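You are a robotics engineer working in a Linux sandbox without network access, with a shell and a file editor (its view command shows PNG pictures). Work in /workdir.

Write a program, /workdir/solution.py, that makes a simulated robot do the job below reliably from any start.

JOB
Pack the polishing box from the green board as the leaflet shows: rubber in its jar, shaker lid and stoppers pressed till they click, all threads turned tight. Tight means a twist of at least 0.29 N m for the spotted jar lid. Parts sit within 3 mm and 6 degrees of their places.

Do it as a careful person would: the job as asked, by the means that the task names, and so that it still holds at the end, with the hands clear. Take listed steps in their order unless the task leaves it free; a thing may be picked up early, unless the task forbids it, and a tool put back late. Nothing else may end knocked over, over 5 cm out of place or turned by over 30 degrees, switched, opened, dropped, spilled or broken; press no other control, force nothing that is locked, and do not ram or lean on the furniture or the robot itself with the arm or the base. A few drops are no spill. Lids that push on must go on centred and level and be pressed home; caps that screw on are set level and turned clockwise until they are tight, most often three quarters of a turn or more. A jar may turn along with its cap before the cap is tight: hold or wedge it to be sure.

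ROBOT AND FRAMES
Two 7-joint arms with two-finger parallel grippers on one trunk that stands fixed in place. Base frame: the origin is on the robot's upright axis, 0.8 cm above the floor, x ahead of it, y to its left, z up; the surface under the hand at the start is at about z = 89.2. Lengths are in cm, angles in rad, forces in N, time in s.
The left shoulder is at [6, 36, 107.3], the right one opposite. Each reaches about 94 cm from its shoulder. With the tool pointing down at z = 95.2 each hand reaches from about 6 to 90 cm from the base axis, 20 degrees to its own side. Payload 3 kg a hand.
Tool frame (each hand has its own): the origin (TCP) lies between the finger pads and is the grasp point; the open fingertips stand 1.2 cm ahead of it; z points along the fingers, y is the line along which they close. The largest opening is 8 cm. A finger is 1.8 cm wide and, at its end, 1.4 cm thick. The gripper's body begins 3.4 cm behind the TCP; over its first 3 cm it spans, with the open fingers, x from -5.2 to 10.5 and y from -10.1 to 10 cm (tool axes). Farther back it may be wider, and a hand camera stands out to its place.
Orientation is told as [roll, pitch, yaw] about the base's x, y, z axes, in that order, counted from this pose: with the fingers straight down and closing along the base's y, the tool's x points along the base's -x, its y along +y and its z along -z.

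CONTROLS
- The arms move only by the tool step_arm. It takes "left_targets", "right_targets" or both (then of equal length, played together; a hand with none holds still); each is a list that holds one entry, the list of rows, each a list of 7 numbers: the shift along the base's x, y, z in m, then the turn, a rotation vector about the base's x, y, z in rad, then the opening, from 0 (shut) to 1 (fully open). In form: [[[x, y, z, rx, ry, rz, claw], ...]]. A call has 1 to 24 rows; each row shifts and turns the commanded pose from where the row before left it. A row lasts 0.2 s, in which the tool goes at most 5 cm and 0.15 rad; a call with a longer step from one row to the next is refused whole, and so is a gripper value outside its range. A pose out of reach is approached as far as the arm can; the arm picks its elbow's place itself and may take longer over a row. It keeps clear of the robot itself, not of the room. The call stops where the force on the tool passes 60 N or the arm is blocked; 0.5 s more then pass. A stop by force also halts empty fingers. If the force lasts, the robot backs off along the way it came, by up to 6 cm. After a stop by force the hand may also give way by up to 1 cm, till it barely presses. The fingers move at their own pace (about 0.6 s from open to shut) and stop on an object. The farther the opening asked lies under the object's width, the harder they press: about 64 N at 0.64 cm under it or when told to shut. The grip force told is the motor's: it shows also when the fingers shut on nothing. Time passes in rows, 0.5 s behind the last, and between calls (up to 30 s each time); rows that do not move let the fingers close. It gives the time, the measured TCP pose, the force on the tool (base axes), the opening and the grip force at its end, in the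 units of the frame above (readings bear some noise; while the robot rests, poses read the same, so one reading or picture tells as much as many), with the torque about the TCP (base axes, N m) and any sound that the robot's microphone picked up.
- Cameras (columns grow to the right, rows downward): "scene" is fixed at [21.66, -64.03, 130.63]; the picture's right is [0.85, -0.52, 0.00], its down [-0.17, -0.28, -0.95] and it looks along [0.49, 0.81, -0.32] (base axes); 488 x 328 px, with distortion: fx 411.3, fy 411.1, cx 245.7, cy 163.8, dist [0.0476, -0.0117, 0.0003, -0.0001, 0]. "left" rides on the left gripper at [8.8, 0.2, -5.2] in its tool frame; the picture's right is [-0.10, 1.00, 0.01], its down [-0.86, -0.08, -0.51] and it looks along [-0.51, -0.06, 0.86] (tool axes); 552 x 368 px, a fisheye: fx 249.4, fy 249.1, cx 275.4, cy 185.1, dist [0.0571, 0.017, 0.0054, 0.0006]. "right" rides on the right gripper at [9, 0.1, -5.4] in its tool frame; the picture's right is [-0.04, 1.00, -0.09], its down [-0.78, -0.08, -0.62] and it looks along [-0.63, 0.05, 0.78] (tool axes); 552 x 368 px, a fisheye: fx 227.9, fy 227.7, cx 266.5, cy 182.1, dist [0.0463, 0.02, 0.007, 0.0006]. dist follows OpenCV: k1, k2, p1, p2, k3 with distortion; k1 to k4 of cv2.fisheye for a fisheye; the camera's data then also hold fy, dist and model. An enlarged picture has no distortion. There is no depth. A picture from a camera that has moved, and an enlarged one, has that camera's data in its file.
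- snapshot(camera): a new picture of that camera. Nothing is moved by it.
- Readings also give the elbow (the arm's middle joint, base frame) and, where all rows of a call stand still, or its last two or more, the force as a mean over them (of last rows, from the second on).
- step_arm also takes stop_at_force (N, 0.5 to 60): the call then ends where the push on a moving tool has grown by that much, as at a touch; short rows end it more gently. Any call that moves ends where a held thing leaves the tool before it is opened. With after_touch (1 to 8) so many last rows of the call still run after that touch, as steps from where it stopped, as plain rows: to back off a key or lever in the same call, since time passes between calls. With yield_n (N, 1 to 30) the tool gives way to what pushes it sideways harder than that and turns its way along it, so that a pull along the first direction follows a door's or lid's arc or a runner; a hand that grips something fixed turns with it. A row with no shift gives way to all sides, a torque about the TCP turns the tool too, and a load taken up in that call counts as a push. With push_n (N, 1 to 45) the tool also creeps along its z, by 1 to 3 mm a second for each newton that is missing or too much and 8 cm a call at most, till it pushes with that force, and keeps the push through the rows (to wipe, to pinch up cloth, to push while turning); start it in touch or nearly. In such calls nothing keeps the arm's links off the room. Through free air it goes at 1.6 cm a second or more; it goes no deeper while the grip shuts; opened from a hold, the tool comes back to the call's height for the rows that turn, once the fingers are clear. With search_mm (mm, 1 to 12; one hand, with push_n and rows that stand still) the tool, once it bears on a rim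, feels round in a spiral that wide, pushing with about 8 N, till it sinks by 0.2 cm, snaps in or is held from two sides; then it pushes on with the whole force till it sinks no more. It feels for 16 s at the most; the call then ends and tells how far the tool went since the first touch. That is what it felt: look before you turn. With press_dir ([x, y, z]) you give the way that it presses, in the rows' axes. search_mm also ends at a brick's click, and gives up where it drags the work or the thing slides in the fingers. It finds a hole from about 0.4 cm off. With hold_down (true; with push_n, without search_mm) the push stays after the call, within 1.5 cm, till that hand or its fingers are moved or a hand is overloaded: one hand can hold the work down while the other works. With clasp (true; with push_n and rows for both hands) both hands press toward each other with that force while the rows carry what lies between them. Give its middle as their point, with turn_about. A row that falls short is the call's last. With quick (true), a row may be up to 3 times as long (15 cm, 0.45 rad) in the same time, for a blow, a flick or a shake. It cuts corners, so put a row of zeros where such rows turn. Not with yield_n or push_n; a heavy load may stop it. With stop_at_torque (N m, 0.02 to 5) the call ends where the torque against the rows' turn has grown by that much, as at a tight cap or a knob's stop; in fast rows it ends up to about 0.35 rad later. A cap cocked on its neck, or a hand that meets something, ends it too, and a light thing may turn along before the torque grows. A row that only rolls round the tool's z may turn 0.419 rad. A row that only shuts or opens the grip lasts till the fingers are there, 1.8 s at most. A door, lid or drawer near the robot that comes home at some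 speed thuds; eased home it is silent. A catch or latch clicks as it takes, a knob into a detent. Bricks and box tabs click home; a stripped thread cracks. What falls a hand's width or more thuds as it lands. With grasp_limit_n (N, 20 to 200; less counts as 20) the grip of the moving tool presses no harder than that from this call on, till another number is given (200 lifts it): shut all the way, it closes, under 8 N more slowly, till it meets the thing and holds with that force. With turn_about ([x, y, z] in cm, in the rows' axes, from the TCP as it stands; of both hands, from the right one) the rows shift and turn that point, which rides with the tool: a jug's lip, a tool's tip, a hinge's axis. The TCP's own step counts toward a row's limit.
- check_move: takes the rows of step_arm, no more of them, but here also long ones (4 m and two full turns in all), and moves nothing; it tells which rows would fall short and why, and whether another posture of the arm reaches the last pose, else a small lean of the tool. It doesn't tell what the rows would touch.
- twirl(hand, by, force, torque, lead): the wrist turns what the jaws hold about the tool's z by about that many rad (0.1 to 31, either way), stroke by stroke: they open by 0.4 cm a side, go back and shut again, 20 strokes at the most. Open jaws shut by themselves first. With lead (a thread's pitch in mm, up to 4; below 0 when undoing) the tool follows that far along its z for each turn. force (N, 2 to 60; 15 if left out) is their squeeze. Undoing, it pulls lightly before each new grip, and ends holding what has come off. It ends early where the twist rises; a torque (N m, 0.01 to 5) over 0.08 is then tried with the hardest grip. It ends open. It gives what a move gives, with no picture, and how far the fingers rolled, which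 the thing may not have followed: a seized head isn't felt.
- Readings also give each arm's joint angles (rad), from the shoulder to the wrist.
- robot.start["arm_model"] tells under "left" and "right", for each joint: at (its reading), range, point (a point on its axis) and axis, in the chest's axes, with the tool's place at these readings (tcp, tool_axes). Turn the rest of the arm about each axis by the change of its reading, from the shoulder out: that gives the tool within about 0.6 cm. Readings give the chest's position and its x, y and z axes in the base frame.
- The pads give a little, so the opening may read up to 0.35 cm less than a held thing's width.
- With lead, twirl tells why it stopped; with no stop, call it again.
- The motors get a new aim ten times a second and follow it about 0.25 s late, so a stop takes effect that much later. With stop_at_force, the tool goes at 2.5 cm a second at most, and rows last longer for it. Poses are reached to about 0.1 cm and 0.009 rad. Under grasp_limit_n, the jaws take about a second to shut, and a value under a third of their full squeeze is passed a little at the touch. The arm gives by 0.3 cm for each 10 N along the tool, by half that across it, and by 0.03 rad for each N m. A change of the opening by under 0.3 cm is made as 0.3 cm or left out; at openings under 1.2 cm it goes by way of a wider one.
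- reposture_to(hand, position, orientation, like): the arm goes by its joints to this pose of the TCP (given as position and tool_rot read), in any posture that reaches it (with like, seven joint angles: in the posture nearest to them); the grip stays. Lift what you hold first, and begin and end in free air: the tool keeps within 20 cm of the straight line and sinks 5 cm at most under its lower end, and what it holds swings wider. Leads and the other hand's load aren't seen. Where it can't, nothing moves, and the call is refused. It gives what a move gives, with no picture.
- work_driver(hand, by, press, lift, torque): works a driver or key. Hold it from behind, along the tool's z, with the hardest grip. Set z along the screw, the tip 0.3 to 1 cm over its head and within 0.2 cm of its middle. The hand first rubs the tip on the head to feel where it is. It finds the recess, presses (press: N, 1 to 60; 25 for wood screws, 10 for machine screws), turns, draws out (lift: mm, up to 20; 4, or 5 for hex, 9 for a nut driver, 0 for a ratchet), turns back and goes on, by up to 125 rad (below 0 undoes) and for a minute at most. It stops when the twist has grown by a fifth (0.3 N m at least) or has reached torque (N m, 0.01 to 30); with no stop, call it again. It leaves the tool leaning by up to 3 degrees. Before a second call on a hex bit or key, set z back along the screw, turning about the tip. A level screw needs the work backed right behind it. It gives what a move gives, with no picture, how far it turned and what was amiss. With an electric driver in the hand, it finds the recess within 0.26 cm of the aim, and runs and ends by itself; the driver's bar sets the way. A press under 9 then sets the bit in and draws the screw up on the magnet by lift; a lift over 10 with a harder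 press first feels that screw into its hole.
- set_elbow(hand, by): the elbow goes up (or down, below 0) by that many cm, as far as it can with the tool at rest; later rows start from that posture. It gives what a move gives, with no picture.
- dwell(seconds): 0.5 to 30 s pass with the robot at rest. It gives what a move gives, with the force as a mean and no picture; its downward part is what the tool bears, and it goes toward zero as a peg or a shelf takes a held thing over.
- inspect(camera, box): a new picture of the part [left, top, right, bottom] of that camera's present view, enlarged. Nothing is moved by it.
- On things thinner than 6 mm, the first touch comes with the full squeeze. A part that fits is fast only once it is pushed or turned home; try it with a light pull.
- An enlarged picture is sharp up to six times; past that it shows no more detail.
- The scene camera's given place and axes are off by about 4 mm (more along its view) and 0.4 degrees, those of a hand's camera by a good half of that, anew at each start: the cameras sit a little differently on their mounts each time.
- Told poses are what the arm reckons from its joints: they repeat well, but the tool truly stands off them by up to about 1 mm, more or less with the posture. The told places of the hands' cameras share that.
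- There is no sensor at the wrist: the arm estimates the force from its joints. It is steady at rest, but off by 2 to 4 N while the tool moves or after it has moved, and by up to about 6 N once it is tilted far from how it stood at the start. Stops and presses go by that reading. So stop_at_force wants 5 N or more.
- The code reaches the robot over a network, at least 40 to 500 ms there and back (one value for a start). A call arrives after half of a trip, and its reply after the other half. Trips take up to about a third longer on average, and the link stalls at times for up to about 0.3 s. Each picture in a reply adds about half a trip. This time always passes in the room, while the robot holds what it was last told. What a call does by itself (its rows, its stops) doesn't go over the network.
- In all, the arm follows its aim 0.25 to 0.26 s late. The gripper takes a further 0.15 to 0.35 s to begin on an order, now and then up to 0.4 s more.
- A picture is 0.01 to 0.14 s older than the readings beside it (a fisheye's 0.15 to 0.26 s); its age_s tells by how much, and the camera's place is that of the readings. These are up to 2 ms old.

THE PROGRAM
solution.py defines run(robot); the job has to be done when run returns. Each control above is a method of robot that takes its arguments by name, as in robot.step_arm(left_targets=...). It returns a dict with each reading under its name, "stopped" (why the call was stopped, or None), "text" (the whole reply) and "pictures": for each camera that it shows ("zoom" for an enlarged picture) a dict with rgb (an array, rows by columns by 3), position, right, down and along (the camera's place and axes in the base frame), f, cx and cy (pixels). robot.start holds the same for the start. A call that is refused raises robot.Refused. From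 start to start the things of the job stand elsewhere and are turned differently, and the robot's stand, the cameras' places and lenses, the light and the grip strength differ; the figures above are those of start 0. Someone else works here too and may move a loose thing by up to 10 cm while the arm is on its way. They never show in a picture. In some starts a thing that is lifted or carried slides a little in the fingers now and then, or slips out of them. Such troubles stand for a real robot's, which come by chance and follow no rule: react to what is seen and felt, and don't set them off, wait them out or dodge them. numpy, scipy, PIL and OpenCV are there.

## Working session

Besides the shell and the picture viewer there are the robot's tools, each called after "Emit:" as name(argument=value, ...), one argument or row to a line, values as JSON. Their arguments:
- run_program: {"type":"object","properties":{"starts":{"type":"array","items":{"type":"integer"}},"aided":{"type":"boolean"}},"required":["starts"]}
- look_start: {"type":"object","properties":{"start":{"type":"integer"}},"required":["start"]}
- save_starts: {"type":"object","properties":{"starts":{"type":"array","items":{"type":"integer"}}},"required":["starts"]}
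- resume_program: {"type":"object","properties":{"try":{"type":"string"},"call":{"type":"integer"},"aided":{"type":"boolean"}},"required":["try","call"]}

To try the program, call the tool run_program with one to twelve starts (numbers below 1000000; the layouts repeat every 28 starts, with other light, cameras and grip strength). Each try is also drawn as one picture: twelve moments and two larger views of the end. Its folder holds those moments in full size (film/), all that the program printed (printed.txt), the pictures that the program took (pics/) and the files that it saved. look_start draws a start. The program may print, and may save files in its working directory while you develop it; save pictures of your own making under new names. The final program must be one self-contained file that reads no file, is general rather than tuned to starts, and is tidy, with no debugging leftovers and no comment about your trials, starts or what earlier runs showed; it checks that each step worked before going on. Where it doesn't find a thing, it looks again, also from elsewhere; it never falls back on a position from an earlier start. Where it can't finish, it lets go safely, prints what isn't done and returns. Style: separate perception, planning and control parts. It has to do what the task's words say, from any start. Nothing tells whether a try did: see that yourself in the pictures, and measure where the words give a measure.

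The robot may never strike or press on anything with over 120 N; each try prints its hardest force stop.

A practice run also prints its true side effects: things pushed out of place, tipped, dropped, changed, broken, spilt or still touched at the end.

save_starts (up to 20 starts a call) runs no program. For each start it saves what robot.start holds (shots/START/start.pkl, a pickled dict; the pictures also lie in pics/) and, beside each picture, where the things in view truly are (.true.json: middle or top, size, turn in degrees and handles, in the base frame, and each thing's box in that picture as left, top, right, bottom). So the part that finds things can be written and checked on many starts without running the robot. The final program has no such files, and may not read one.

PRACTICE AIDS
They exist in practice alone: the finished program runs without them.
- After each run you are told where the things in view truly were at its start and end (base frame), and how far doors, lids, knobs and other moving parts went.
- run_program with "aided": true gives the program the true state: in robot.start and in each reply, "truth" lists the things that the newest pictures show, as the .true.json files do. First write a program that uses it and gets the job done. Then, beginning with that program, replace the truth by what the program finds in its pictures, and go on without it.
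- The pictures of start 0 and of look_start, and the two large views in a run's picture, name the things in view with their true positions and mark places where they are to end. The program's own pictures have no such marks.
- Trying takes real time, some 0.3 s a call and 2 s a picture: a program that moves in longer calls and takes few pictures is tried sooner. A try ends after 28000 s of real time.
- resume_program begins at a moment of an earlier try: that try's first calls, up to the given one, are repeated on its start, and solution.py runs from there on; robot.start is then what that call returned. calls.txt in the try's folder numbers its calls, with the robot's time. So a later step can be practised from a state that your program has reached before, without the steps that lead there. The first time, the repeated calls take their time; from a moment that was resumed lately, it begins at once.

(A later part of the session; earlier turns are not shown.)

```bash
cd /workdir && cat src/74_handler.py src/76_finish.py src/78_job.py
```

```text
class Shifted(Setback):
    """The part lies otherwise than was planned for; the scene already tells how."""


class Carry:
    """Carries out one move: takes the part, brings it to its seat and lets go."""

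    def __init__(self, body, scene, move):
        self.body, self.scene, self.move, self.part = body, scene, move, move.part
        self.hand = body.choose(move.reaches[0].hand)
        self.relief = Relief(scene, self.part)
        self.held = None

    def is_possible(self):
        """Whether the arm itself agrees that it gets to the pick and on to the place."""
        hand, (pick, place) = self.hand, (reach.tool for reach in self.move.reaches[:2])
        up, across, down = self.body.way(hand, pick)
        lift, over, lower = route(hand.model, self.relief, pick, place, self.laden(self.move.grasp.tool.inverse()))
        return hand.reaches(up + across, down[-2:] + lift[-1:], over, lower)

    def laden(self, held):
        return np.vstack([self.hand.cloud, held.apply(self.part.kind.shape.skin[::15])])

    def run(self):
        self.take()
        try:
            self.bring(self.move.seat, self.move.reaches[1].tool)
        except Setback:
            if self.holds():
                self.set_aside()
            raise

    def holds(self):
        return self.hand.opening == 0 and abs(self.hand.width - self.move.grasp.width) < 0.45

    def take(self):
        hand, part, reach = self.hand, self.part, self.move.reaches[0]
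        planned, back = part.pose, retreat_of(reach.tool)
        height = planned.apply(part.kind.shape.skin)[:, 2].max() + 2.4 - reach.tool.p[2]
        hand.opening = widest_opening(self.relief, reach.tool, reach.opening, 2.4)
        up, across, down = self.body.way(hand, reach.tool.shifted(height * back))
        views = []
        for poses, radius in ((up + across, 12), (down, 7)):
            hand.go(poses, rest=2)
            views.append(hand.picture(planned.p, radius))
            score, pose = Finder(self.scene, part, views, True).refine(planned)
            if min(score, 1.5 * Finder(self.scene, part, views[-1:], True).match(pose)) < FAINT or not pose.is_near(planned, 1.5, np.pi):
                raise Setback(f"the {part.kind.name} is not where it was")
        part.pose = Pose(pose.p, part.kind.shape.aligned(pose.R, planned.R))
        tool = part.pose * planned.inverse() * reach.tool
        if not part.pose.is_near(planned, 0.5, 0.15) or self.relief.room(hand.model, *stack([tool]), hand.opening)[0] < 0:
            raise Shifted(f"the {part.kind.name} has shifted")
        hand.settle(tool.shifted(height * back), 0.08)
        shift = tool.p - hand.pose.p
        if hand.feel(shift, 1.1, norm(shift)) > 0.3:
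            raise Setback(f"the fingers did not get round the {part.kind.name}")
        self.held = squared(part.kind.shape, hand.pose.inverse() * part.pose, self.move.grasp)
        hand.grip(part.kind.squeeze)
        if not self.holds():
            self.release()
            raise Setback(f"the {part.kind.name} was missed")

    def regard(self, target, radius):
        """Measures how the part lies between the pads, in a picture that also shows the target."""
        if not self.holds():
            raise Setback(f"the {self.part.kind.name} slipped out")
        view = self.hand.picture(target, radius)
        self.held = Finder(self.scene, self.part, [view], True).in_hand(self.held)
        return view

    def haul(self, poses, stride=2.5):
        try:
            self.hand.go(poses, stride, 2)
        finally:
            self.part.pose = self.hand.pose * self.held

    def tool_for(self, pose, like):
        """The tool pose, turned about as like is, that puts the held part at this pose."""
        return Pose(pose.p, self.part.kind.shape.aligned(pose.R, like.R @ self.held.R)) * self.held.inverse()

    def bring(self, seat, place):
        """Lifts the part, carries it over the seat, lowers it in and lets go."""
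        hand, above = self.hand, (seat.depth + 0.9) * Z
        self.haul(route(hand.model, self.relief, hand.aim, place, self.laden(self.held))[0], 1.0)
        _, across, down = route(hand.model, self.relief, hand.aim, self.tool_for(seat.pose, place).shifted(above + 1.5 * Z), self.laden(self.held))
        self.haul(across + down)
        for attempt in range(3):
            place = self.aim(seat, above)
            if self.lower(seat, place):
                self.part.pose = place * self.held
                return self.release()
            self.haul([hand.aim.shifted((place.p[2] - hand.pose.p[2] + 0.5) * Z + above)], 0.5)
        raise Setback(f"the {self.part.kind.name} did not go into its place")

    def aim(self, seat, above):
        """Brings the part to hover over the seat, as one picture shows both; gives the tool's pose at the seat."""
        hand = self.hand
        for _ in range(4):
            view = self.regard(self.part.pose.p - 0.4 * self.part.kind.shape.height * Z, 8)
            place = self.tool_for(sighted_place(self.scene, seat, view), hand.pose)
            if not place.is_near(hand.pose, np.inf, 0.35):
                raise Setback(f"the {self.part.kind.name} has turned in the fingers")
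            steady = place.shifted(above).is_near(hand.pose, 0.2, 0.04)
            hand.settle(place.shifted(above))
            self.part.pose = hand.pose * self.held
            if steady:
                break
        return place

    def lower(self, seat, place):
        """Lowers the part by feel, searching round where it catches; tells whether it got deep enough."""
        hand = self.hand
        stop = self.relief.finger_sinkage(*stack([place]), hand.width + 2 * GAP, 0.25)[0, 0] + 0.15
        goal = place.p[2] + (np.clip(stop, 0, seat.short) if seat.short > 1 else -0.3)
        for _ in range(3):
            left = hand.pose.p[2] - place.p[2]
            hand.feel((goal - hand.pose.p[2]) * Z, left - seat.depth, left - seat.short)
            if hand.pose.p[2] - place.p[2] > seat.short + 0.25 and seat.depth:
                hand.push(12, search_mm=4)
            if hand.pose.p[2] - place.p[2] < seat.short + (0.25 if seat.depth else 0.5):
                return True
        return False

    def release(self):
        hand = self.hand
        hand.open(widest_opening(self.relief, hand.pose, min(hand.width + 2 * GAP, WIDEST), 1.4))
        hand.follow([hand.aim.shifted(2 * retreat_of(hand.aim))], 0.7)
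        self.body.rise(hand)

    def set_aside(self):
        """Puts the held part down wherever that can be done, or else back where it was."""
        hand = self.hand
        planner = Planner(self.scene, {hand.name: hand.model}, self.part, [Grasp(self.held.inverse(), hand.width, 0)])
        pick = self.move.reaches[0].tool
        self.bring(*planner.unloading(hand.name) or (Seat(pick * self.held, short=1.0), pick))


TIGHT, PRESS, RUN_DOWN = 0.29, 45.0, 4.9


class Closer:
    """Presses or screws home a part that has been set on its host."""

    def __init__(self, body, scene, part):
        self.body, self.scene, self.part = body, scene, part

    def approach(self, plans, opening):
        """Hovers over the first of the plans, each a hand and its poses, that the arm can carry out."""
        for name, poses in sorted(plans, key=lambda plan: self.body.hands[plan[0]].is_parked):
            hand = self.body.choose(name)
            hand.opening = opening
            legs = self.body.way(hand, poses[0].shifted(1.6 * Z))
            if hand.reaches(*legs, poses):
                hand.go(sum(legs, []), rest=1)
                hand.settle(poses[0].shifted(1.6 * Z), 0.08)
                return hand, poses
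        raise Setback(f"no hand gets at the {self.part.kind.name}")

    def press(self):
        """Presses with the shut fingers till the part clicks."""
        hand, _ = self.approach(presses(self.scene, self.body.arms, self.part), 0.0)
        clicks = hand.clicks
        if hand.feel(-2.4 * Z, 1.1, 1.6) < 0.2:
            raise Setback(f"the {self.part.kind.name} is not on its place")
        for force in (25, PRESS, PRESS):
            if hand.clicks == clicks:
                hand.push(force)
        for _ in range(6):
            if hand.clicks == clicks and norm(hand.force) < 52:
                hand.send([hand.aim.shifted(-0.12 * Z)] * 2)
        hand.follow([hand.aim.shifted(3 * Z)], 0.7)
        return hand.clicks > clicks

    def screw(self):
        """Runs the lid down its thread, then tightens it; tells whether the twist got high enough."""
        turned, idle = 0.0, []
        while turned < RUN_DOWN:
            hand, room = self.take_lid()
            while turned < RUN_DOWN and room >= 2 * STROKE:
                idle.append(self.twist(hand, 2 * STROKE, 20))
                turned, room = turned + 2 * STROKE, room - 2 * STROKE
            self.leave_lid(hand)
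        for wedge in (24, 26, 28, 30):
            twists = [twist for side in (1, -1) for twist in self.tighten(side * wedge * self.scene.box.R[:, 0])]
            if np.mean(twists[2:]) - np.mean(idle[:7]) > TIGHT:
                return True
        return False

    def tighten(self, wedge):
        """Turns on while this sideways force wedges the jar in its pocket; gives the twists felt."""
        hand, room = self.take_lid()
        hand.push(PRESS)
        for _ in range(6):
            lacking = (wedge + hand.force) * [1, 1, 0]
            if norm(lacking) > 2.5:
                hand.send([hand.aim.shifted(0.015 * lacking)] * 2, push_n=PRESS, press_dir=[0, 0, -1])
        twists = [self.twist(hand, min(STROKE, room / 4), PRESS) for _ in range(4)]
        self.leave_lid(hand)
        return twists

    def take_lid(self):
        """Grips the lid with all force; gives the hand and how far it can turn."""
        width = 2 * self.part.kind.shape.radius
        hand, poses = self.approach(strokes(self.scene, self.body.arms, self.part, width + 1.8), width + 1.8)
        stopped = hand.feel(poses[0].p - hand.pose.p, 1.6) > 0.3
        if not stopped:
            hand.grip(200)
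        if stopped or abs(hand.width - width) > 0.4:
            hand.open(width + 1.8)
            raise Setback(f"the {self.part.kind.name} is not on its place")
        return hand, STROKE * (len(poses) - 1)

    @staticmethod
    def twist(hand, angle, force):
        """Turns clockwise while pushing down; gives the twist at the end."""
        hand.send([hand.aim.turned(turn(-share * angle * Z)) for share in (0, 0.25, 0.5, 0.75, 1)], push_n=force, press_dir=[0, 0, -1])
        return hand.reading("moment")[2]

    def leave_lid(self, hand):
        hand.send([hand.aim.shifted(0.015 * hand.force * [1, 1, 0])] * 4, push_n=TOUCH, press_dir=[0, 0, -1])
        hand.open(hand.width + 1.8)
        hand.follow([hand.aim.shifted(2 * Z)], 0.7)


class Packer:
    """Works through the leaflet, looking again and retrying after each setback."""

    def __init__(self, robot):
        self.scene = Scene()
        self.body = Body(robot, self.scene)
        self.lookout = Lookout(self.body, self.scene)
        self.done = []

    def pending(self, group):
        return [step for step in group if step not in self.done]

    def work(self):
        for group in STEPS:
            for _ in range(7 * len(group)):
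                if self.pending(group):
                    self.advance(self.pending(group))
            if self.pending(group):
                raise Setback("too many setbacks")

    def next_carry(self, pending):
        """The best carry that brings one of the pending steps nearer."""
        pairs = [(step, part) for step in pending for part in self.scene.parts if part.kind is step.kind and not part.packed]
        for step, part in sorted(pairs, key=lambda pair: -round(pair[1].pose.axis[2])):
            seat = Seat(self.scene.box * step.place, step.depth, step.short, step)
            for move in itertools.islice(Planner(self.scene, self.body.arms, part).plan(seat), 40):
                carry = Carry(self.body, self.scene, move)
                if carry.is_possible():
                    return carry
        raise Setback(f"no way was found to fetch the {pending[0].kind.name}")

    def advance(self, pending):
        carry = self.next_carry(pending)
        try:
            carry.run()
            if carry.move.seat.step:
                return self.finish(carry.move.seat.step, carry.part, carry.hand)
        except Shifted as setback:
            return print(setback)
        except Setback as setback:
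            print(f"{setback}; looking again")
            self.lookout.follow_box(self.body.working)
        self.lookout.locate(carry.part)

    def finish(self, step, part, hand):
        """Checks that the part sits in its place, and closes it if it is a lid or a stopper."""
        self.lookout.confirm(part, hand)
        closer = Closer(self.body, self.scene, part)
        if step.finish and not getattr(closer, step.finish)():
            print(f"the {step.name} did not go home")
        part.pose, part.packed = self.scene.box * step.place, True
        self.done.append(step)
        if step.finish == "screw":
            self.lookout.follow_box(self.body.working)

    def withdraw(self):
        for hand in self.body.hands.values():
            self.body.park(hand)


def run(robot):
    packer = Packer(robot)
    try:
        packer.lookout.survey(robot.start["pictures"])
        packer.work()
    except Setback as setback:
        print(f"Stopped: {setback}.")
    packer.withdraw()
    left = [step.name for step in packer.pending(sum(STEPS, []))]
    print("Not done: " + ", ".join(left) if left else "The box is packed.")
```

```bash
cd /workdir && cat src/30_view.py src/35_box.py src/40_parts.py src/45_clutter.py
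```

```text
# ======================================================================================
# Perception
# ======================================================================================

CHANNELS = np.array([[0.4, 0.4, 0.2], [1.2, -1.2, 0], [0, 1.2, -1.2]], np.float32)


class View:
    """A picture with its camera, and the pose and opening of the hand that carries it."""

    def __init__(self, picture, hand=None, tool=None, opening=0.0, distance=42.0):
        self.rgb = np.ascontiguousarray(picture["rgb"])
        self.told = Pose(picture["position"], np.c_[picture["right"], picture["down"], picture["along"]])
        self.pose = self.told
        self.focal = np.array([picture["f"], picture.get("fy", picture["f"])])
        self.centre = np.array([picture["cx"], picture["cy"]])
        self.size = np.array(self.rgb.shape[1::-1])
        self.model, self.dist = picture.get("model"), picture.get("dist")
        self.hand, self.tool, self.opening, self.scale = hand, tool, opening, picture["f"] / distance
        self.smooth = cv2.GaussianBlur(self.rgb.astype(np.float32), (0, 0), 0.7) @ CHANNELS.T
        self.maps = {}

    def project(self, points, pose=None):
        q = (pose or self.pose).local(points)
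        if self.model == "fisheye":
            r = np.maximum(norm(q[..., :2]), 1e-9)
            angle = np.minimum(np.arctan2(r, q[..., 2]), 1.5)
            scale = angle * np.polyval([*self.dist[::-1], 1], angle ** 2) / r
        else:
            scale = 1 / np.maximum(q[..., 2], 0.1)
            if self.model:
                r2 = np.minimum((norm(q[..., :2]) * scale) ** 2, 2)
                scale = scale * (1 + self.dist[0] * r2 + self.dist[1] * r2 ** 2)
        return q[..., :2] * scale[..., None] * self.focal + self.centre

    def cast(self, pixels, heights):
        """The points at these heights that the pixels of an enlarged picture show."""
        rays = np.c_[(pixels - self.centre) / self.focal, np.ones(len(pixels))] @ self.pose.R.T
        return self.pose.p + rays * ((heights - self.pose.p[2]) / rays[:, 2])[:, None]

    def scale_at(self, point):
        """Pixels per cm at this point."""
        return self.focal[0] / max(self.pose.local(point)[2], 1.0)

    def frames(self, points):
        pixels = self.project(points)
        return ((pixels > 3) & (pixels < self.size - 4)).all(-1)

    def stencil(self, points, width):
        """A mask of the pixels within about width cm of the points."""
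        mask = np.zeros(self.rgb.shape[:2], np.uint8)
        columns, rows = np.round(self.project(points[self.frames(points)])).astype(int).T
        mask[rows, columns] = 1
        return cv2.dilate(mask, disc(width * self.scale + 0.5))

    def shows(self, points):
        """Which points lie inside the picture and are not behind the camera's own hand."""
        seen = self.frames(points)
        if self.tool is not None:
            low, high = np.array(finger_boxes(self.opening) + [PALM]).transpose(1, 0, 2)
            seen &= ~crosses_box(self.tool.local(points)[..., None, :], self.tool.local(self.pose.p),
                                 low - 0.12, high + 0.12).any(-1)
        return seen

    def snap(self, points, tangents, reach):
        """Looks across each edge point for the nearest clear edge within reach pixels.

        Gives the pixels found, the edges' normals in the picture and weights from 0 to 1.
        """
        pixels = self.project(points)
        along = unit(self.project(points + 0.01 * tangents) - pixels)
        across = along[:, ::-1] * [1, -1]
        offsets = np.arange(-np.ceil(reach) - 2, np.ceil(reach) + 2.1, 0.5)
        spots = (pixels[:, None, None] + offsets[:, None, None] * across[:, None, None]
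                 + np.arange(-3, 3.1, 1.5)[:, None] * along[:, None, None])
        profile = sample(self.smooth, spots).mean(2)
        contrast = norm(profile[:, 4:] - profile[:, :-4]) / (profile[..., 0].mean(1)[:, None] + 12)
        left, middle, right, offsets = contrast[:, :-2], contrast[:, 1:-1], contrast[:, 2:], offsets[3:-3]
        clear = middle ** 2 / (middle ** 2 + 0.07 ** 2) * ((middle >= left) & (middle > right))
        best = (clear * middle ** 0.2 * np.exp(-(offsets / reach) ** 2)).argmax(1)
        left, middle, right, clear = (a[np.arange(len(best)), best] for a in (left, middle, right, clear))
        fine = np.clip(0.25 * (left - right) / np.minimum(left - 2 * middle + right, -1e-6), -0.25, 0.25)
        return pixels + (offsets[best] + fine)[:, None] * across, across, clear


def sample(image, pixels):
    """The image's values at these pixels, interpolated."""
    count = pixels.size // 2
    padded = np.zeros((count // 256 + 1, 256, 2), np.float32)
    padded.reshape(-1, 2)[:count] = pixels.reshape(-1, 2)
    values = cv2.remap(image, padded, None, cv2.INTER_LINEAR, borderMode=cv2.BORDER_REPLICATE)
    return values.reshape(-1, *image.shape[2:])[:count].reshape(*pixels.shape[:-1], *image.shape[2:])


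def edge_map(view, slack):
    """For eight directions, how clear an edge runs within slack pixels of each pixel."""
    slack = int(np.clip(round(slack), 1, 16))
    if ("edges", slack) not in view.maps:
        image = cv2.GaussianBlur(view.smooth, (0, 0), 0.5 + 0.1 * slack)
        light = cv2.blur(image[..., 0], (9, 9)) + 12
        dx, dy = (cv2.Sobel(image, -1, *order, scale=0.25 + 0.012 * slack) for order in ((1, 0), (0, 1)))
        xx, yy, xy = (np.sum(a * b, -1) / light ** 2 for a, b in ((dx, dx), (dy, dy), (dx, dy)))
        layers = []
        for angle in np.arange(8) * np.pi / 4:
            aligned = np.maximum((xx - yy) * np.float32(np.cos(angle)) + 2 * xy * np.float32(np.sin(angle)), 0)
            layer = aligned ** 3 / ((xx + yy) ** 2 + 1e-12) / (xx + yy + 0.07 ** 2)
            layers.append(cv2.GaussianBlur(cv2.dilate((255 * layer).astype(np.uint8), disc(slack - 1)), (0, 0), 0.5 * slack))
        view.maps["edges", slack] = np.stack(layers)
    return view.maps["edges", slack]


def edge_votes(view, points, tangents, shifts, slack):
    """How well the edges show in the view for each shift of them, allowing slack cm."""
    layers = edge_map(view, slack * view.scale_at(points.mean(0)))
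    along = view.project(points + 0.01 * tangents) - view.project(points)
    layer = np.round(heading_of(along) * 8 / np.pi + 4).astype(int) % 8
    pixels = np.round(view.project(points + shifts[:, None])).astype(int)
    inside = ((pixels >= 0) & (pixels < view.size)).all(-1)
    pixels = pixels * inside[..., None]
    return np.where(inside, layers[layer, pixels[..., 1], pixels[..., 0]], 70).mean(1) / 255


def edge_equations(view, points, tangents, reach):
    """For each edge point: how the picture's edge moves with the point, the misfit in pixels,
    and a weight that fades for faint and for distant edges."""
    found, across, clear = view.snap(points, tangents, reach)
    pixels = view.project(points)
    slopes = np.stack([np.sum((view.project(points + 0.01 * e) - pixels) * across, -1) / 0.01 for e in np.eye(3)], -1)
    misfit = np.sum((found - pixels) * across, -1)
    return slopes, misfit, clear / (1 + (2 * misfit / reach) ** 2) ** 2


def pocket_edges(names, spacing):
    return joined(POCKETS[name].edge(DECK, spacing) for name in names)


def find_baize(views, height):
    """The rough pose of the green board in wide pictures, or None."""
    cells = grid(np.arange(10, 130), np.arange(-90, 90), [height])
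    votes = []
    for view in views:
        red, green, blue = np.log(cv2.GaussianBlur(view.rgb, (0, 0), 1).astype(np.float32) + 8).transpose(2, 0, 1)
        greenness = np.clip((green - 0.6 * red - 0.4 * blue - 0.08) / 0.08, 0, 1) * (green > red) * (green > blue)
        votes.append(sample(greenness, view.project(cells)) * view.shows(cells))
    votes = np.sqrt(np.mean(votes, 0)).reshape(120, 180).astype(np.float32)
    best, found = 0.25, None
    for yaw in np.radians(np.arange(-180, 0, 2)):
        local = abs(grid(np.arange(-36, 37), np.arange(-36, 37), [0]) @ turn(yaw * Z))[:, :2]
        baize = (local < np.array(BAIZE_SIZE) / 2).all(1)
        free = baize & (local > np.array(BOX_SIZE[:2]) / 2).any(1)
        border = ~baize & (local < np.array(BAIZE_SIZE) / 2 + 4).all(1)
        match = cv2.filter2D(votes, -1, (free / free.sum() - border / free.sum()).reshape(73, 73))
        if match.max() > best:
            best, found = match.max(), Pose(cells[match.argmax()], turn(yaw * Z))
    return found


def find_box(view, guess, least=0.5):
    """The box's pose from its pockets in one picture, searched near the guess, or None."""
    points, tangents = pocket_edges(POCKETS, 1.2)
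    sight = guess.apply(DECK * Z) - view.pose.p
    places = grid(steps(-5, 5, 0.4), steps(-5, 5, 0.4), [0])
    shifts = np.vstack([places + rise * sight / sight[2] for rise in (-2, -0.7, 0.7, 2)])
    best, box = 0, guess
    for yaw in np.radians(np.r_[-12:13:2, 168:193:2]):
        pose = guess.turned(turn(yaw * Z))
        votes = edge_votes(view, pose.apply(points), tangents @ pose.R.T, shifts, 0.3)
        if votes.max() > best:
            best, box = votes.max(), pose.shifted(shifts[votes.argmax()])
    box, match = fit_drawing(box, *pocket_edges(POCKETS, 0.3), [view], (10, 10, 8, 6, 4, 3, 2), 5.0)
    return box if match > least else None


def fit_drawing(pose, points, tangents, views, reaches, rise, hidden=None):
    """Fits place and heading of a level set of edges, whose height may be off by about rise.

    Gives the pose and the share of the edges that were found.
    """
    start, match = pose, 0.0
    stiffness = np.array([0.01, 0.01, (3 / rise) ** 2, 1.0])
    seen = [view.shows(pose.apply(points)) for view in views]
    if hidden:
        seen = [shown & ~hidden(pose.apply(points), view.pose.p) for view, shown in zip(views, seen)]
    if np.sum(seen) < 25:
        return pose, match
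    for reach in reaches:
        rows, misfits, weights = [], [], []
        for view, shown in zip(views, seen):
            placed = pose.apply(points[shown])
            slopes, misfit, weight = edge_equations(view, placed, tangents[shown] @ pose.R.T, reach)
            rows.append(np.c_[slopes, np.cross(placed - pose.p, slopes)[:, 2]])
            misfits.append(misfit)
            weights.append(weight)
        rows, misfits, weights = np.vstack(rows), np.concatenate(misfits), np.concatenate(weights)
        change = np.linalg.solve(rows.T * weights @ rows + np.diag(stiffness),
                                 rows.T @ (weights * misfits) + stiffness * np.r_[start.p - pose.p, 0])
        pose, match = pose.turned(turn(change[3] * Z)).shifted(change[:3]), weights.mean()
    return pose, match


def fit_box(scene, guess, view, slack):
    """The box's pose within slack cm of the guess, from its rim and its empty pockets; and the match."""
    empty = set(POCKETS) - {part.kind.name for part in scene.parts if part.packed}
    edges = joined([pocket_edges(sorted(empty), 0.15), WALLS.edge(WALLS.height, 0.4), INSET.edge(INSET.rim, 0.4)])
    return fit_drawing(guess, *edges, [view], 1.2 + np.geomspace(slack, 0.06, 6) * view.scale, 0.005, scene.hides)


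def find_leaflet(views, pose):
    """The pose of the leaflet, searched near this one, or None."""
    points, tangents = polygon_points(LEAFLET.corners, 0.5)
    shifts = grid(steps(-8, 8, 0.3), steps(-4, 4, 0.3), [0]) @ pose.R.T
    inward = -unit(points)
    votes = np.zeros(len(shifts))
    for view in views:
        seen = view.shows(pose.apply(points))
        inner, outer = (sample(view.smooth[..., 0], view.project(pose.apply((points + step * inward)[seen]) + shifts[:, None]))
                        for step in (0.5, -0.5))
        votes += np.log((inner + 10) / (outer + 10)).clip(0, 0.8).sum(1)
    pose, match = fit_drawing(pose.shifted(shifts[votes.argmax()]), points, tangents, views, (8, 6, 4, 3), 0.1)
    return pose if match > 0.25 else None


def calibrate(views, box):
    """Finds how a hand's camera truly sits, from its views of the box, whose height is known.

    Gives the camera's offset from its told pose, and the box's pose.
    """
    points, tangents = pocket_edges(POCKETS, 0.25)
    sightings = []
    for view in views:
        pose, match = fit_drawing(box, points, tangents, [view], (22, 22, 16, 12, 8, 6, 4, 3, 2), 5.0)
        if match > 0.5:
            seen = view.shows(pose.apply(points))
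            sightings.append((view, points[seen], *view.snap(pose.apply(points[seen]), tangents[seen] @ pose.R.T, 2)))

    def unpack(x):
        return Pose(x[:3], turn(x[3:6])), box.turned(turn(x[8] * Z)).shifted([x[6], x[7], 0])

    def misfits(x):
        offset, pose = unpack(x)
        return np.concatenate([clear * np.sum((view.project(pose.apply(local), view.told * offset) - found) * across, -1)
                               for view, local, found, across, clear in sightings] + [x / spread])

    spread = np.array([0.3, 0.3, 0.3, 0.006, 0.006, 0.006, 2, 2, 0.1])
    return unpack(optimize.least_squares(misfits, np.zeros(9), x_scale=spread, loss="soft_l1").x)



def paint_map(view, paint):
    """How well each pixel agrees with a paint, from 0 to 1."""
    if paint not in view.maps:
        soft = cv2.GaussianBlur(view.rgb.astype(np.float32), (0, 0), 0.8)
        hue, saturation, value = cv2.split(cv2.cvtColor(soft, cv2.COLOR_RGB2HSV))
        hues, saturations, values = PAINTS[paint]
        off_hue = np.maximum(abs((hue - np.mean(hues) + 180) % 360 - 180) - np.ptp(hues) / 2, 0)
        misfit = ((np.radians(off_hue) * saturation / 0.07) ** 2
                  + ((saturation - saturation.clip(*saturations)) / 0.08) ** 2
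                  + (np.log((value + 1) / (value.clip(*values) + 1)) / 0.25) ** 2)
        view.maps[paint] = np.exp(-misfit).astype(np.float32)
        light, grain = np.log(view.smooth[..., 0] + 10), 0.3 * view.scale
        if paint == "spotted":
            view.maps[paint] = np.minimum(2 * cv2.GaussianBlur(view.maps[paint], (0, 0), grain), 1)
        if paint in ("frill", "spotted"):
            speckle = cv2.GaussianBlur(abs(light - cv2.GaussianBlur(light, (0, 0), grain)), (0, 0), grain)
            view.maps[paint] *= np.clip((speckle - 0.03) / 0.05, 0, 1)
    return view.maps[paint]


def fixed_edges(view, scene):
    """A mask of the edges of the board and the box in the view."""
    if "fixed" not in view.maps:
        edges = [(area, area.rim) for area in TERRACES + HOLES] + [(area, area.height) for area in TERRACES]
        view.maps["fixed"] = view.stencil(np.vstack([scene.frame(area).apply(area.edge(z, 0.05)[0]) for area, z in edges]), 0.15)
    return view.maps["fixed"]


FAINT, LIKELY, SURE = 0.38, 0.5, 0.75


class Finder:
    """Finds one part in a set of views. Where it is expected, glare or shade may hide its paints."""

    def __init__(self, scene, part, views, expected=False):
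        self.scene, self.part, self.views, self.expected = scene, part, views, expected
        self.kind, self.look = part.kind, part.kind.look

    def shown(self, view, points):
< truncated lines 289-292 >
...""
        points, tangents = self.look.outline(pose.local(view.pose.p), 0.06 * self.look.reach)
        points = pose.apply(points)
        seen = self.shown(view, points) & (sample(fixed_edges(view, self.scene), view.project(points)) == 0)
        return points[seen], tangents[seen] @ pose.R.T, seen.sum() / max(len(seen), 1)

    def paint_votes(self, view, pose, shifts, thorough=False):
        """How well the part's paints show in the view, for each shift of it."""
        look, eye = self.look, pose.local(view.pose.p)
        points, paints = look.skin[look.dabs], look.paints[look.dabs]
        weights = np.maximum(np.sum(unit(eye - points) * look.normals[look.dabs], -1) - 0.2, 0)
        weights[weights > 0] *= ~look.hides(points[weights > 0], eye)
        if thorough:
            weights *= self.shown(view, pose.apply(points))
        votes, shares = [np.full(len(shifts), 0.3)], [0.01]
        for paint in set(paints[weights > 0]):
            these = (paints == paint) & (weights > 0)
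            found = sample(paint_map(view, paint), view.project(pose.apply(points[these]) + shifts[:, None]))
            votes.append(found @ weights[these] / weights[these].sum())
            shares.append(weights[these].sum() ** 0.7)
        return (np.exp(np.average(np.log(np.array(votes) + 0.15), 0, shares)) - 0.15).clip(0)

    def match(self, pose):
        """How well the views show the part's outline and paints at this pose, from 0 to 1."""
        scores, shares = [0.0], [0.1 * min(len(self.views), 3)]
        for view in self.views:
            points, tangents, share = self.outline(view, pose)
            if len(points) > 5:
                edges = edge_equations(view, points, tangents, 1.5 + 0.12 * view.scale_at(pose.p))[2].mean()
                paints = self.paint_votes(view, pose, np.zeros((1, 3)), True)[0]
                paints = 0.4 + 0.6 * paints if self.expected else paints
                scores.append(edges * np.sqrt(paints) * (self.ends_there(view, points) if self.kind is RUBBER else 1))
                shares.append(share)
        return np.average(scores, weights=shares) / self.kind.clarity

    @staticmethod
    def ends_there(view, outline):
        """Near 1 if no frill shows round the outline, as it would for a larger rubber."""
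        pixels = view.project(outline)
        ways = level(np.arange(32) * np.pi / 16)[:, :2]
        ring = pixels[(pixels @ ways.T).argmax(0)] + 0.9 * view.scale_at(outline[0]) * ways
        return (1 - sample(paint_map(view, "frill"), ring).mean()) ** 3

    def fit(self, prior, spread, frame=np.eye(3), reaches=(0.5, 0.35, 0.25, 0.15, 0.1, 0.1)):
        """Fits the outline; spread tells how far it may shift and turn along the frame's axes."""
        pose, axes = prior, np.kron(np.eye(2), frame)
        stiffness = axes / np.square(spread) @ axes.T
        for reach in reaches:
            system, pull = stiffness.copy(), stiffness @ np.r_[prior.p - pose.p, rotvec_of(prior.R @ pose.R.T)]
            for view in self.views:
                points, tangents, _ = self.outline(view, pose)
                if len(points) > 5:
                    scale = view.scale_at(pose.p)
                    slopes, misfit, weight = edge_equations(view, points, tangents, 1.2 + reach * scale)
                    rows = np.c_[slopes, np.cross(points - pose.p, slopes)]
                    weight = 0.2 * weight / (0.4 + 0.025 * scale) ** 2
                    system, pull = system + rows.T * weight @ rows, pull + rows.T @ (weight * misfit)
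            change = np.linalg.solve(system, pull)
            pose = pose.turned(turn(change[3:])).shifted(change[:3])
        return pose

    def search(self):
        """The best match anywhere in the views, and its pose."""
        spots = self.footings()
        sources = [(self.hole_guesses(), len(HOLES))]
        sources += [(self.guesses(rest, spots), 4 if len(self.headings(rest)) == 1 else 1) for rest in self.kind.rests]
        best = 0.0, None
        for count, enough in ((2, 0.8), (4, 0.75), (8, 0.65), (16, 0)):
            guesses = [guess for source, share in sources for guess in itertools.islice(source, count * share)]
            guesses.sort(key=lambda guess: -guess[0])
            poses = (pose for votes, pose in guesses if votes > max(0.35 * self.kind.clarity, 0.7 * guesses[0][0]) and self.has_room(pose))
            for pose in itertools.islice(poses, 4):
                score, pose = Finder(self.scene, self.part, [view for view in self.views if view.frames(pose.p)]).refine(pose)
                if score > best[0] and self.has_room(pose):
                    best = score, pose
            if best[0] > enough:
                break
        return best

    def footings(self):
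        """Points that a part can stand on; near a step in the ground, on both of its levels."""
        places = grid(steps(-56, 56, 0.35), steps(-38, 32, 0.35))
        floors = [(BOARD, TABLE, ~BOARD.covers(1.08 * places))]
        floors += [(area, area.height, area.covers(places - np.sign(places - area.centre))) for area in (BOARD, *RACKS, INSET)]
        spots = np.vstack([self.scene.frame(area).apply(np.insert(places[these], 2, z, 1)) for area, z, these in floors])
        if self.scene.leaflet is not None:
            spots = spots[~LEAFLET.contains(self.scene.leaflet.local(spots + Z))]
        return spots[np.sum([view.frames(spots + Z) for view in self.views], 0) >= min(2, len(self.views))]

    @cached_property
    def marks(self):
        """For each view, how much of the part's paints, and of unexplained edges, lies round each pixel."""
        def around(image, size):
            window = (int(size) | 1,) * 2
            return cv2.blur(cv2.blur(image.astype(np.float32), window), window).clip(0)

        maps, extent = [], norm(self.look.skin[self.look.dabs].std(0))
        known = np.vstack([part.pose.apply(part.kind.look.skin) for part in self.scene.others(self.part)] + [-Z])
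        for view in self.views:
            free = 1 - view.stencil(known, 0.3)
            edges = edge_map(view, 1).max(0) / 255 * free * (1 - cv2.dilate(fixed_edges(view, self.scene), disc(1)))
            paints = [around(paint_map(view, paint) * free, 1.8 * extent * view.scale) + 0.005
                      for paint in set(self.look.paints[self.look.dabs])]
            maps.append(np.sqrt(np.max(paints, 0) * np.min(paints, 0)).clip(0, 0.3)
                        * around(edges ** 2, 1.8 * extent * view.scale).clip(0, 0.08))
        return maps

    def headings(self, rest):
        """The headings worth trying for the part when it rests so."""
        if isinstance(self.look, Brick):
            return np.arange(12) * np.pi / 12
        return [0] if abs(rest[2, 2]) > 0.99 else steps(0, 2 * np.pi, min(1.2 / self.look.reach, 0.5))[1:]

    def guesses(self, rest, spots):
        """The best rough pose in each patch of the ground, likeliest patch first, with its votes."""
        centres = spots + self.kind.shape.lift(rest) * Z
        middles = centres + (self.look.skin[self.look.dabs].mean(0) @ rest[2]) * Z
        seen = np.array([view.frames(middles) for view in self.views])
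        marks = np.array([sample(marks, view.project(middles)) for view, marks in zip(self.views, self.marks)])
        hints = (marks ** 0.25 * seen).sum(0) / (seen.sum(0) + 0.5)
        headings = self.headings(rest)
        likely = np.argsort(-hints)[:np.sum(hints > 0.5 * hints.max())]
        while len(likely):
            shifts = centres[likely] - centres[likely[0]]
            patch = (abs(shifts) < (3.5 if len(headings) == 1 else 2.2)).all(1)
            poses = [Pose(centres[likely[0]], turn(heading * Z) @ rest) for heading in headings]
            votes = np.array([self.votes(pose, shifts[patch]) for pose in poses])
            which, shift = np.unravel_index(votes.argmax(), votes.shape)
            yield votes.max(), poses[which].shifted(shifts[patch][shift])
            likely = likely[~patch]

    def hole_guesses(self):
        """The part standing in each hole, with the votes for that."""
        for hole in HOLES:
            pose = self.scene.frame(hole) * Pose([*hole.centre, hole.height + self.kind.shape.height / 2])
            yield self.votes(pose, np.zeros((1, 3)))[0], pose

    def votes(self, pose, shifts):
        """A quick, lenient match for each shift of the pose."""
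        votes = [np.zeros(len(shifts))]
        for view in self.views:
            if view.frames(pose.p):
                points, tangents = self.look.outline(pose.local(view.pose.p), 0.14 * self.look.reach)
                votes.append(edge_votes(view, pose.apply(points), tangents @ pose.R.T, shifts, 0.25)
                             * np.sqrt(self.paint_votes(view, pose, shifts)))
        return np.sum(votes, 0) / (len(votes) - 0.7)

    def refine(self, pose):
        """The match and exact pose near this one: resting flat, or aslant over a step in the ground."""
        loose = (1, 1, 0.6, 0.3, 0.3, 0.3)
        slants = [self.fit(pose, loose, reaches=(0.6, 0.5, 0.4, 0.3, 0.2, 0.15, 0.1))]
        flats = [self.fit(self.laid_flat(start), (1, 1, 0.03, 0.002, 0.002, 0.3)) for start in (pose, slants[0])]
        skin = slants[0].apply(self.kind.shape.skin[::10])
        ground = self.scene.ground(skin)
        if np.ptp(ground) > 0.1:
            uphill = unit((ground - ground.mean()) @ skin * [1, 1, 0])
            slants.append(self.fit(Pose(slants[0].p, turn(0.35 * np.cross(uphill, Z)) @ flats[1].R), loose))
        scored = [(self.match(pose) * (1.0 if self.is_stable(pose) else 0.75), pose) for pose in flats]
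        scored += [(self.match(pose) * (0.9 if np.ptp(ground) > 0.1 and self.is_stable(pose) else 0.7), pose) for pose in slants]
        return max(scored, key=lambda pair: pair[0])

    def in_hand(self, held):
        """The part's pose in the frame of the tool that holds it; it may have slid or swung from held."""
        tool = self.views[0].tool
        best = max(self.match(tool * held), FAINT - 0.1), tool * held
        for swings, slides, give in (((0,), (0,), 0.004), ((0,), (0.4, 0.8), 0.004), ((-0.2, 0, 0.2), (0, 0.6), 0.1),
                                     ((-0.9, -0.65, -0.4, 0.4, 0.65, 0.9), (0.3,), 0.1)):
            for swing, slide in itertools.product(swings, slides):
                guess = (tool * held.turned(turn(swing * Y), PAD_MIDDLE * Z)).shifted(-slide * Z)
                pose = self.fit(guess, (0.15, 0.05, 0.15, 0.004, give, 0.004), tool.R)
                doubt = 0.1 * (abs(swing) + slide) + give
                best = max(best, (self.match(pose) - doubt, pose), key=lambda pair: pair[0])
            if best[0] > 0.9:
                break
        return tool.inverse() * best[1]

    def is_stable(self, pose):
        """Whether the part rests on the ground all round its middle, without sinking into it."""
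        skin = pose.apply(self.kind.shape.skin[::3])
        outward = 0.2 * unit((skin - pose.p) * [1, 1, 0])
        grounds = np.array([self.scene.ground(skin + shift) for shift in (-outward, outward)])
        feet = skin[skin[:, 2] < grounds.max(0) + 0.22] - pose.p
        return (len(feet) > 0 and (skin[:, 2] < grounds.min(0) - 0.3).mean() < 0.01
                and (feet @ level(np.arange(16) * np.pi / 8).T).max(0).min() > -0.15)

    def laid_flat(self, pose):
        """The nearest pose in which the part rests on level ground."""
        shape, up = self.kind.shape, pose.R[2]
        if isinstance(shape, Brick):
            ups = np.vstack([np.eye(3), -np.eye(3)])
        else:
            ups = np.array([rest[2, 2] * Z + norm(rest[2, :2]) * unit(up * [1, 1, 0]) for rest in self.kind.rests])
        axes = shortest_turn(pose.R @ ups[(ups @ up).argmax()], Z) @ pose.R
        heights = np.unique(self.scene.ground(pose.apply(shape.skin[::20]))) + shape.lift(axes)
        return Pose([*pose.p[:2], heights[abs(heights - pose.p[2]).argmin()]], axes)

    def has_room(self, pose):
        """Whether the part can lie so without reaching into the box or another thing."""
        points = pose.apply(0.8 * self.kind.shape.skin[::20])
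        taken = points[:, 2] < self.scene.ground(points) - 1.2
        for shape, other in self.scene.solids(self.part):
            if (self.kind, shape) != (RUBBER, JAR.shape):
                taken |= shape.contains(other.local(points))
        return taken.mean() < 0.08


def sighted_place(scene, seat, view):
    """The seat's pose as this view shows the box, or the part that it lies on."""
    if seat.step is None:
        return seat.pose
    box, match = fit_box(scene, scene.box, view, 0.4)
    return (box if match > 0.4 else scene.box) * seat.step.place


def find_clutter(scene, views):
    """Points on things that are not of the kit, from views of one area out of several directions."""
    known = np.vstack([pose.apply(shape.skin) for shape, pose in scene.solids()])
    clouds = [raised_points(scene, view, [other for other in views if other is not view], known) for view in views]
    points = np.vstack(clouds)
    points = points[(KDTree(known[::3]).query(points, distance_upper_bound=1.5)[0] > 1.2) & (points[:, 2] > scene.ground(points) + 0.8)]
    support = np.sort([KDTree(cloud).query_ball_point(points, 0.7, return_length=True) for cloud in clouds], 0)
    points = points[support[-2] >= 8]
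    return points[KDTree(points).query_ball_point(points, 2.0, return_length=True) >= 110]


def raised_points(scene, view, others, known):
    """Points above the ground at which the other views show the same pattern as this one."""
    def local_mean(image):
        return cv2.blur(image, (7, 7))

    def pattern(source, warp):
        image = cv2.warpPerspective(np.log(cv2.blur(source.smooth[..., 0], (3, 3)) + 15), warp @ np.diag([2.0, 2.0, 1.0]),
                                    view.size // 2, flags=cv2.INTER_LINEAR | cv2.WARP_INVERSE_MAP)
        return image, local_mean(image), np.sqrt(np.maximum(local_mean(image ** 2) - local_mean(image) ** 2, 0) + 0.03 ** 2)

    image, mean, spread = pattern(view, np.eye(3))
    heights = scene.box.p[2] + steps(TABLE, 16, 0.3)
    corners = grid([-1, 1], [-1, 1]) * 60 + view.size / 2
    agreement = np.ones((len(heights), *image.shape), np.float32)
    for (k, height), other in itertools.product(enumerate(heights), others):
        warp = cv2.getPerspectiveTransform(np.float32(corners), np.float32(other.project(view.cast(corners, height))))
        twin, twin_mean, twin_spread = pattern(other, warp)
        agreement[k] = np.minimum(agreement[k], (local_mean(image * twin) - mean * twin_mean) / (spread * twin_spread))
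    explained = view.stencil(known, 0.7) | cv2.dilate(fixed_edges(view, scene), disc(0.5 * view.scale))
    rows, columns = np.nonzero(agreement.max(0) > np.maximum(agreement[:7].max(0) + 0.1, 0.72))
    free = explained[2 * rows, 2 * columns] == 0
    return view.cast(2 * np.c_[columns, rows], heights[agreement.argmax(0)[rows, columns]])[free]
```

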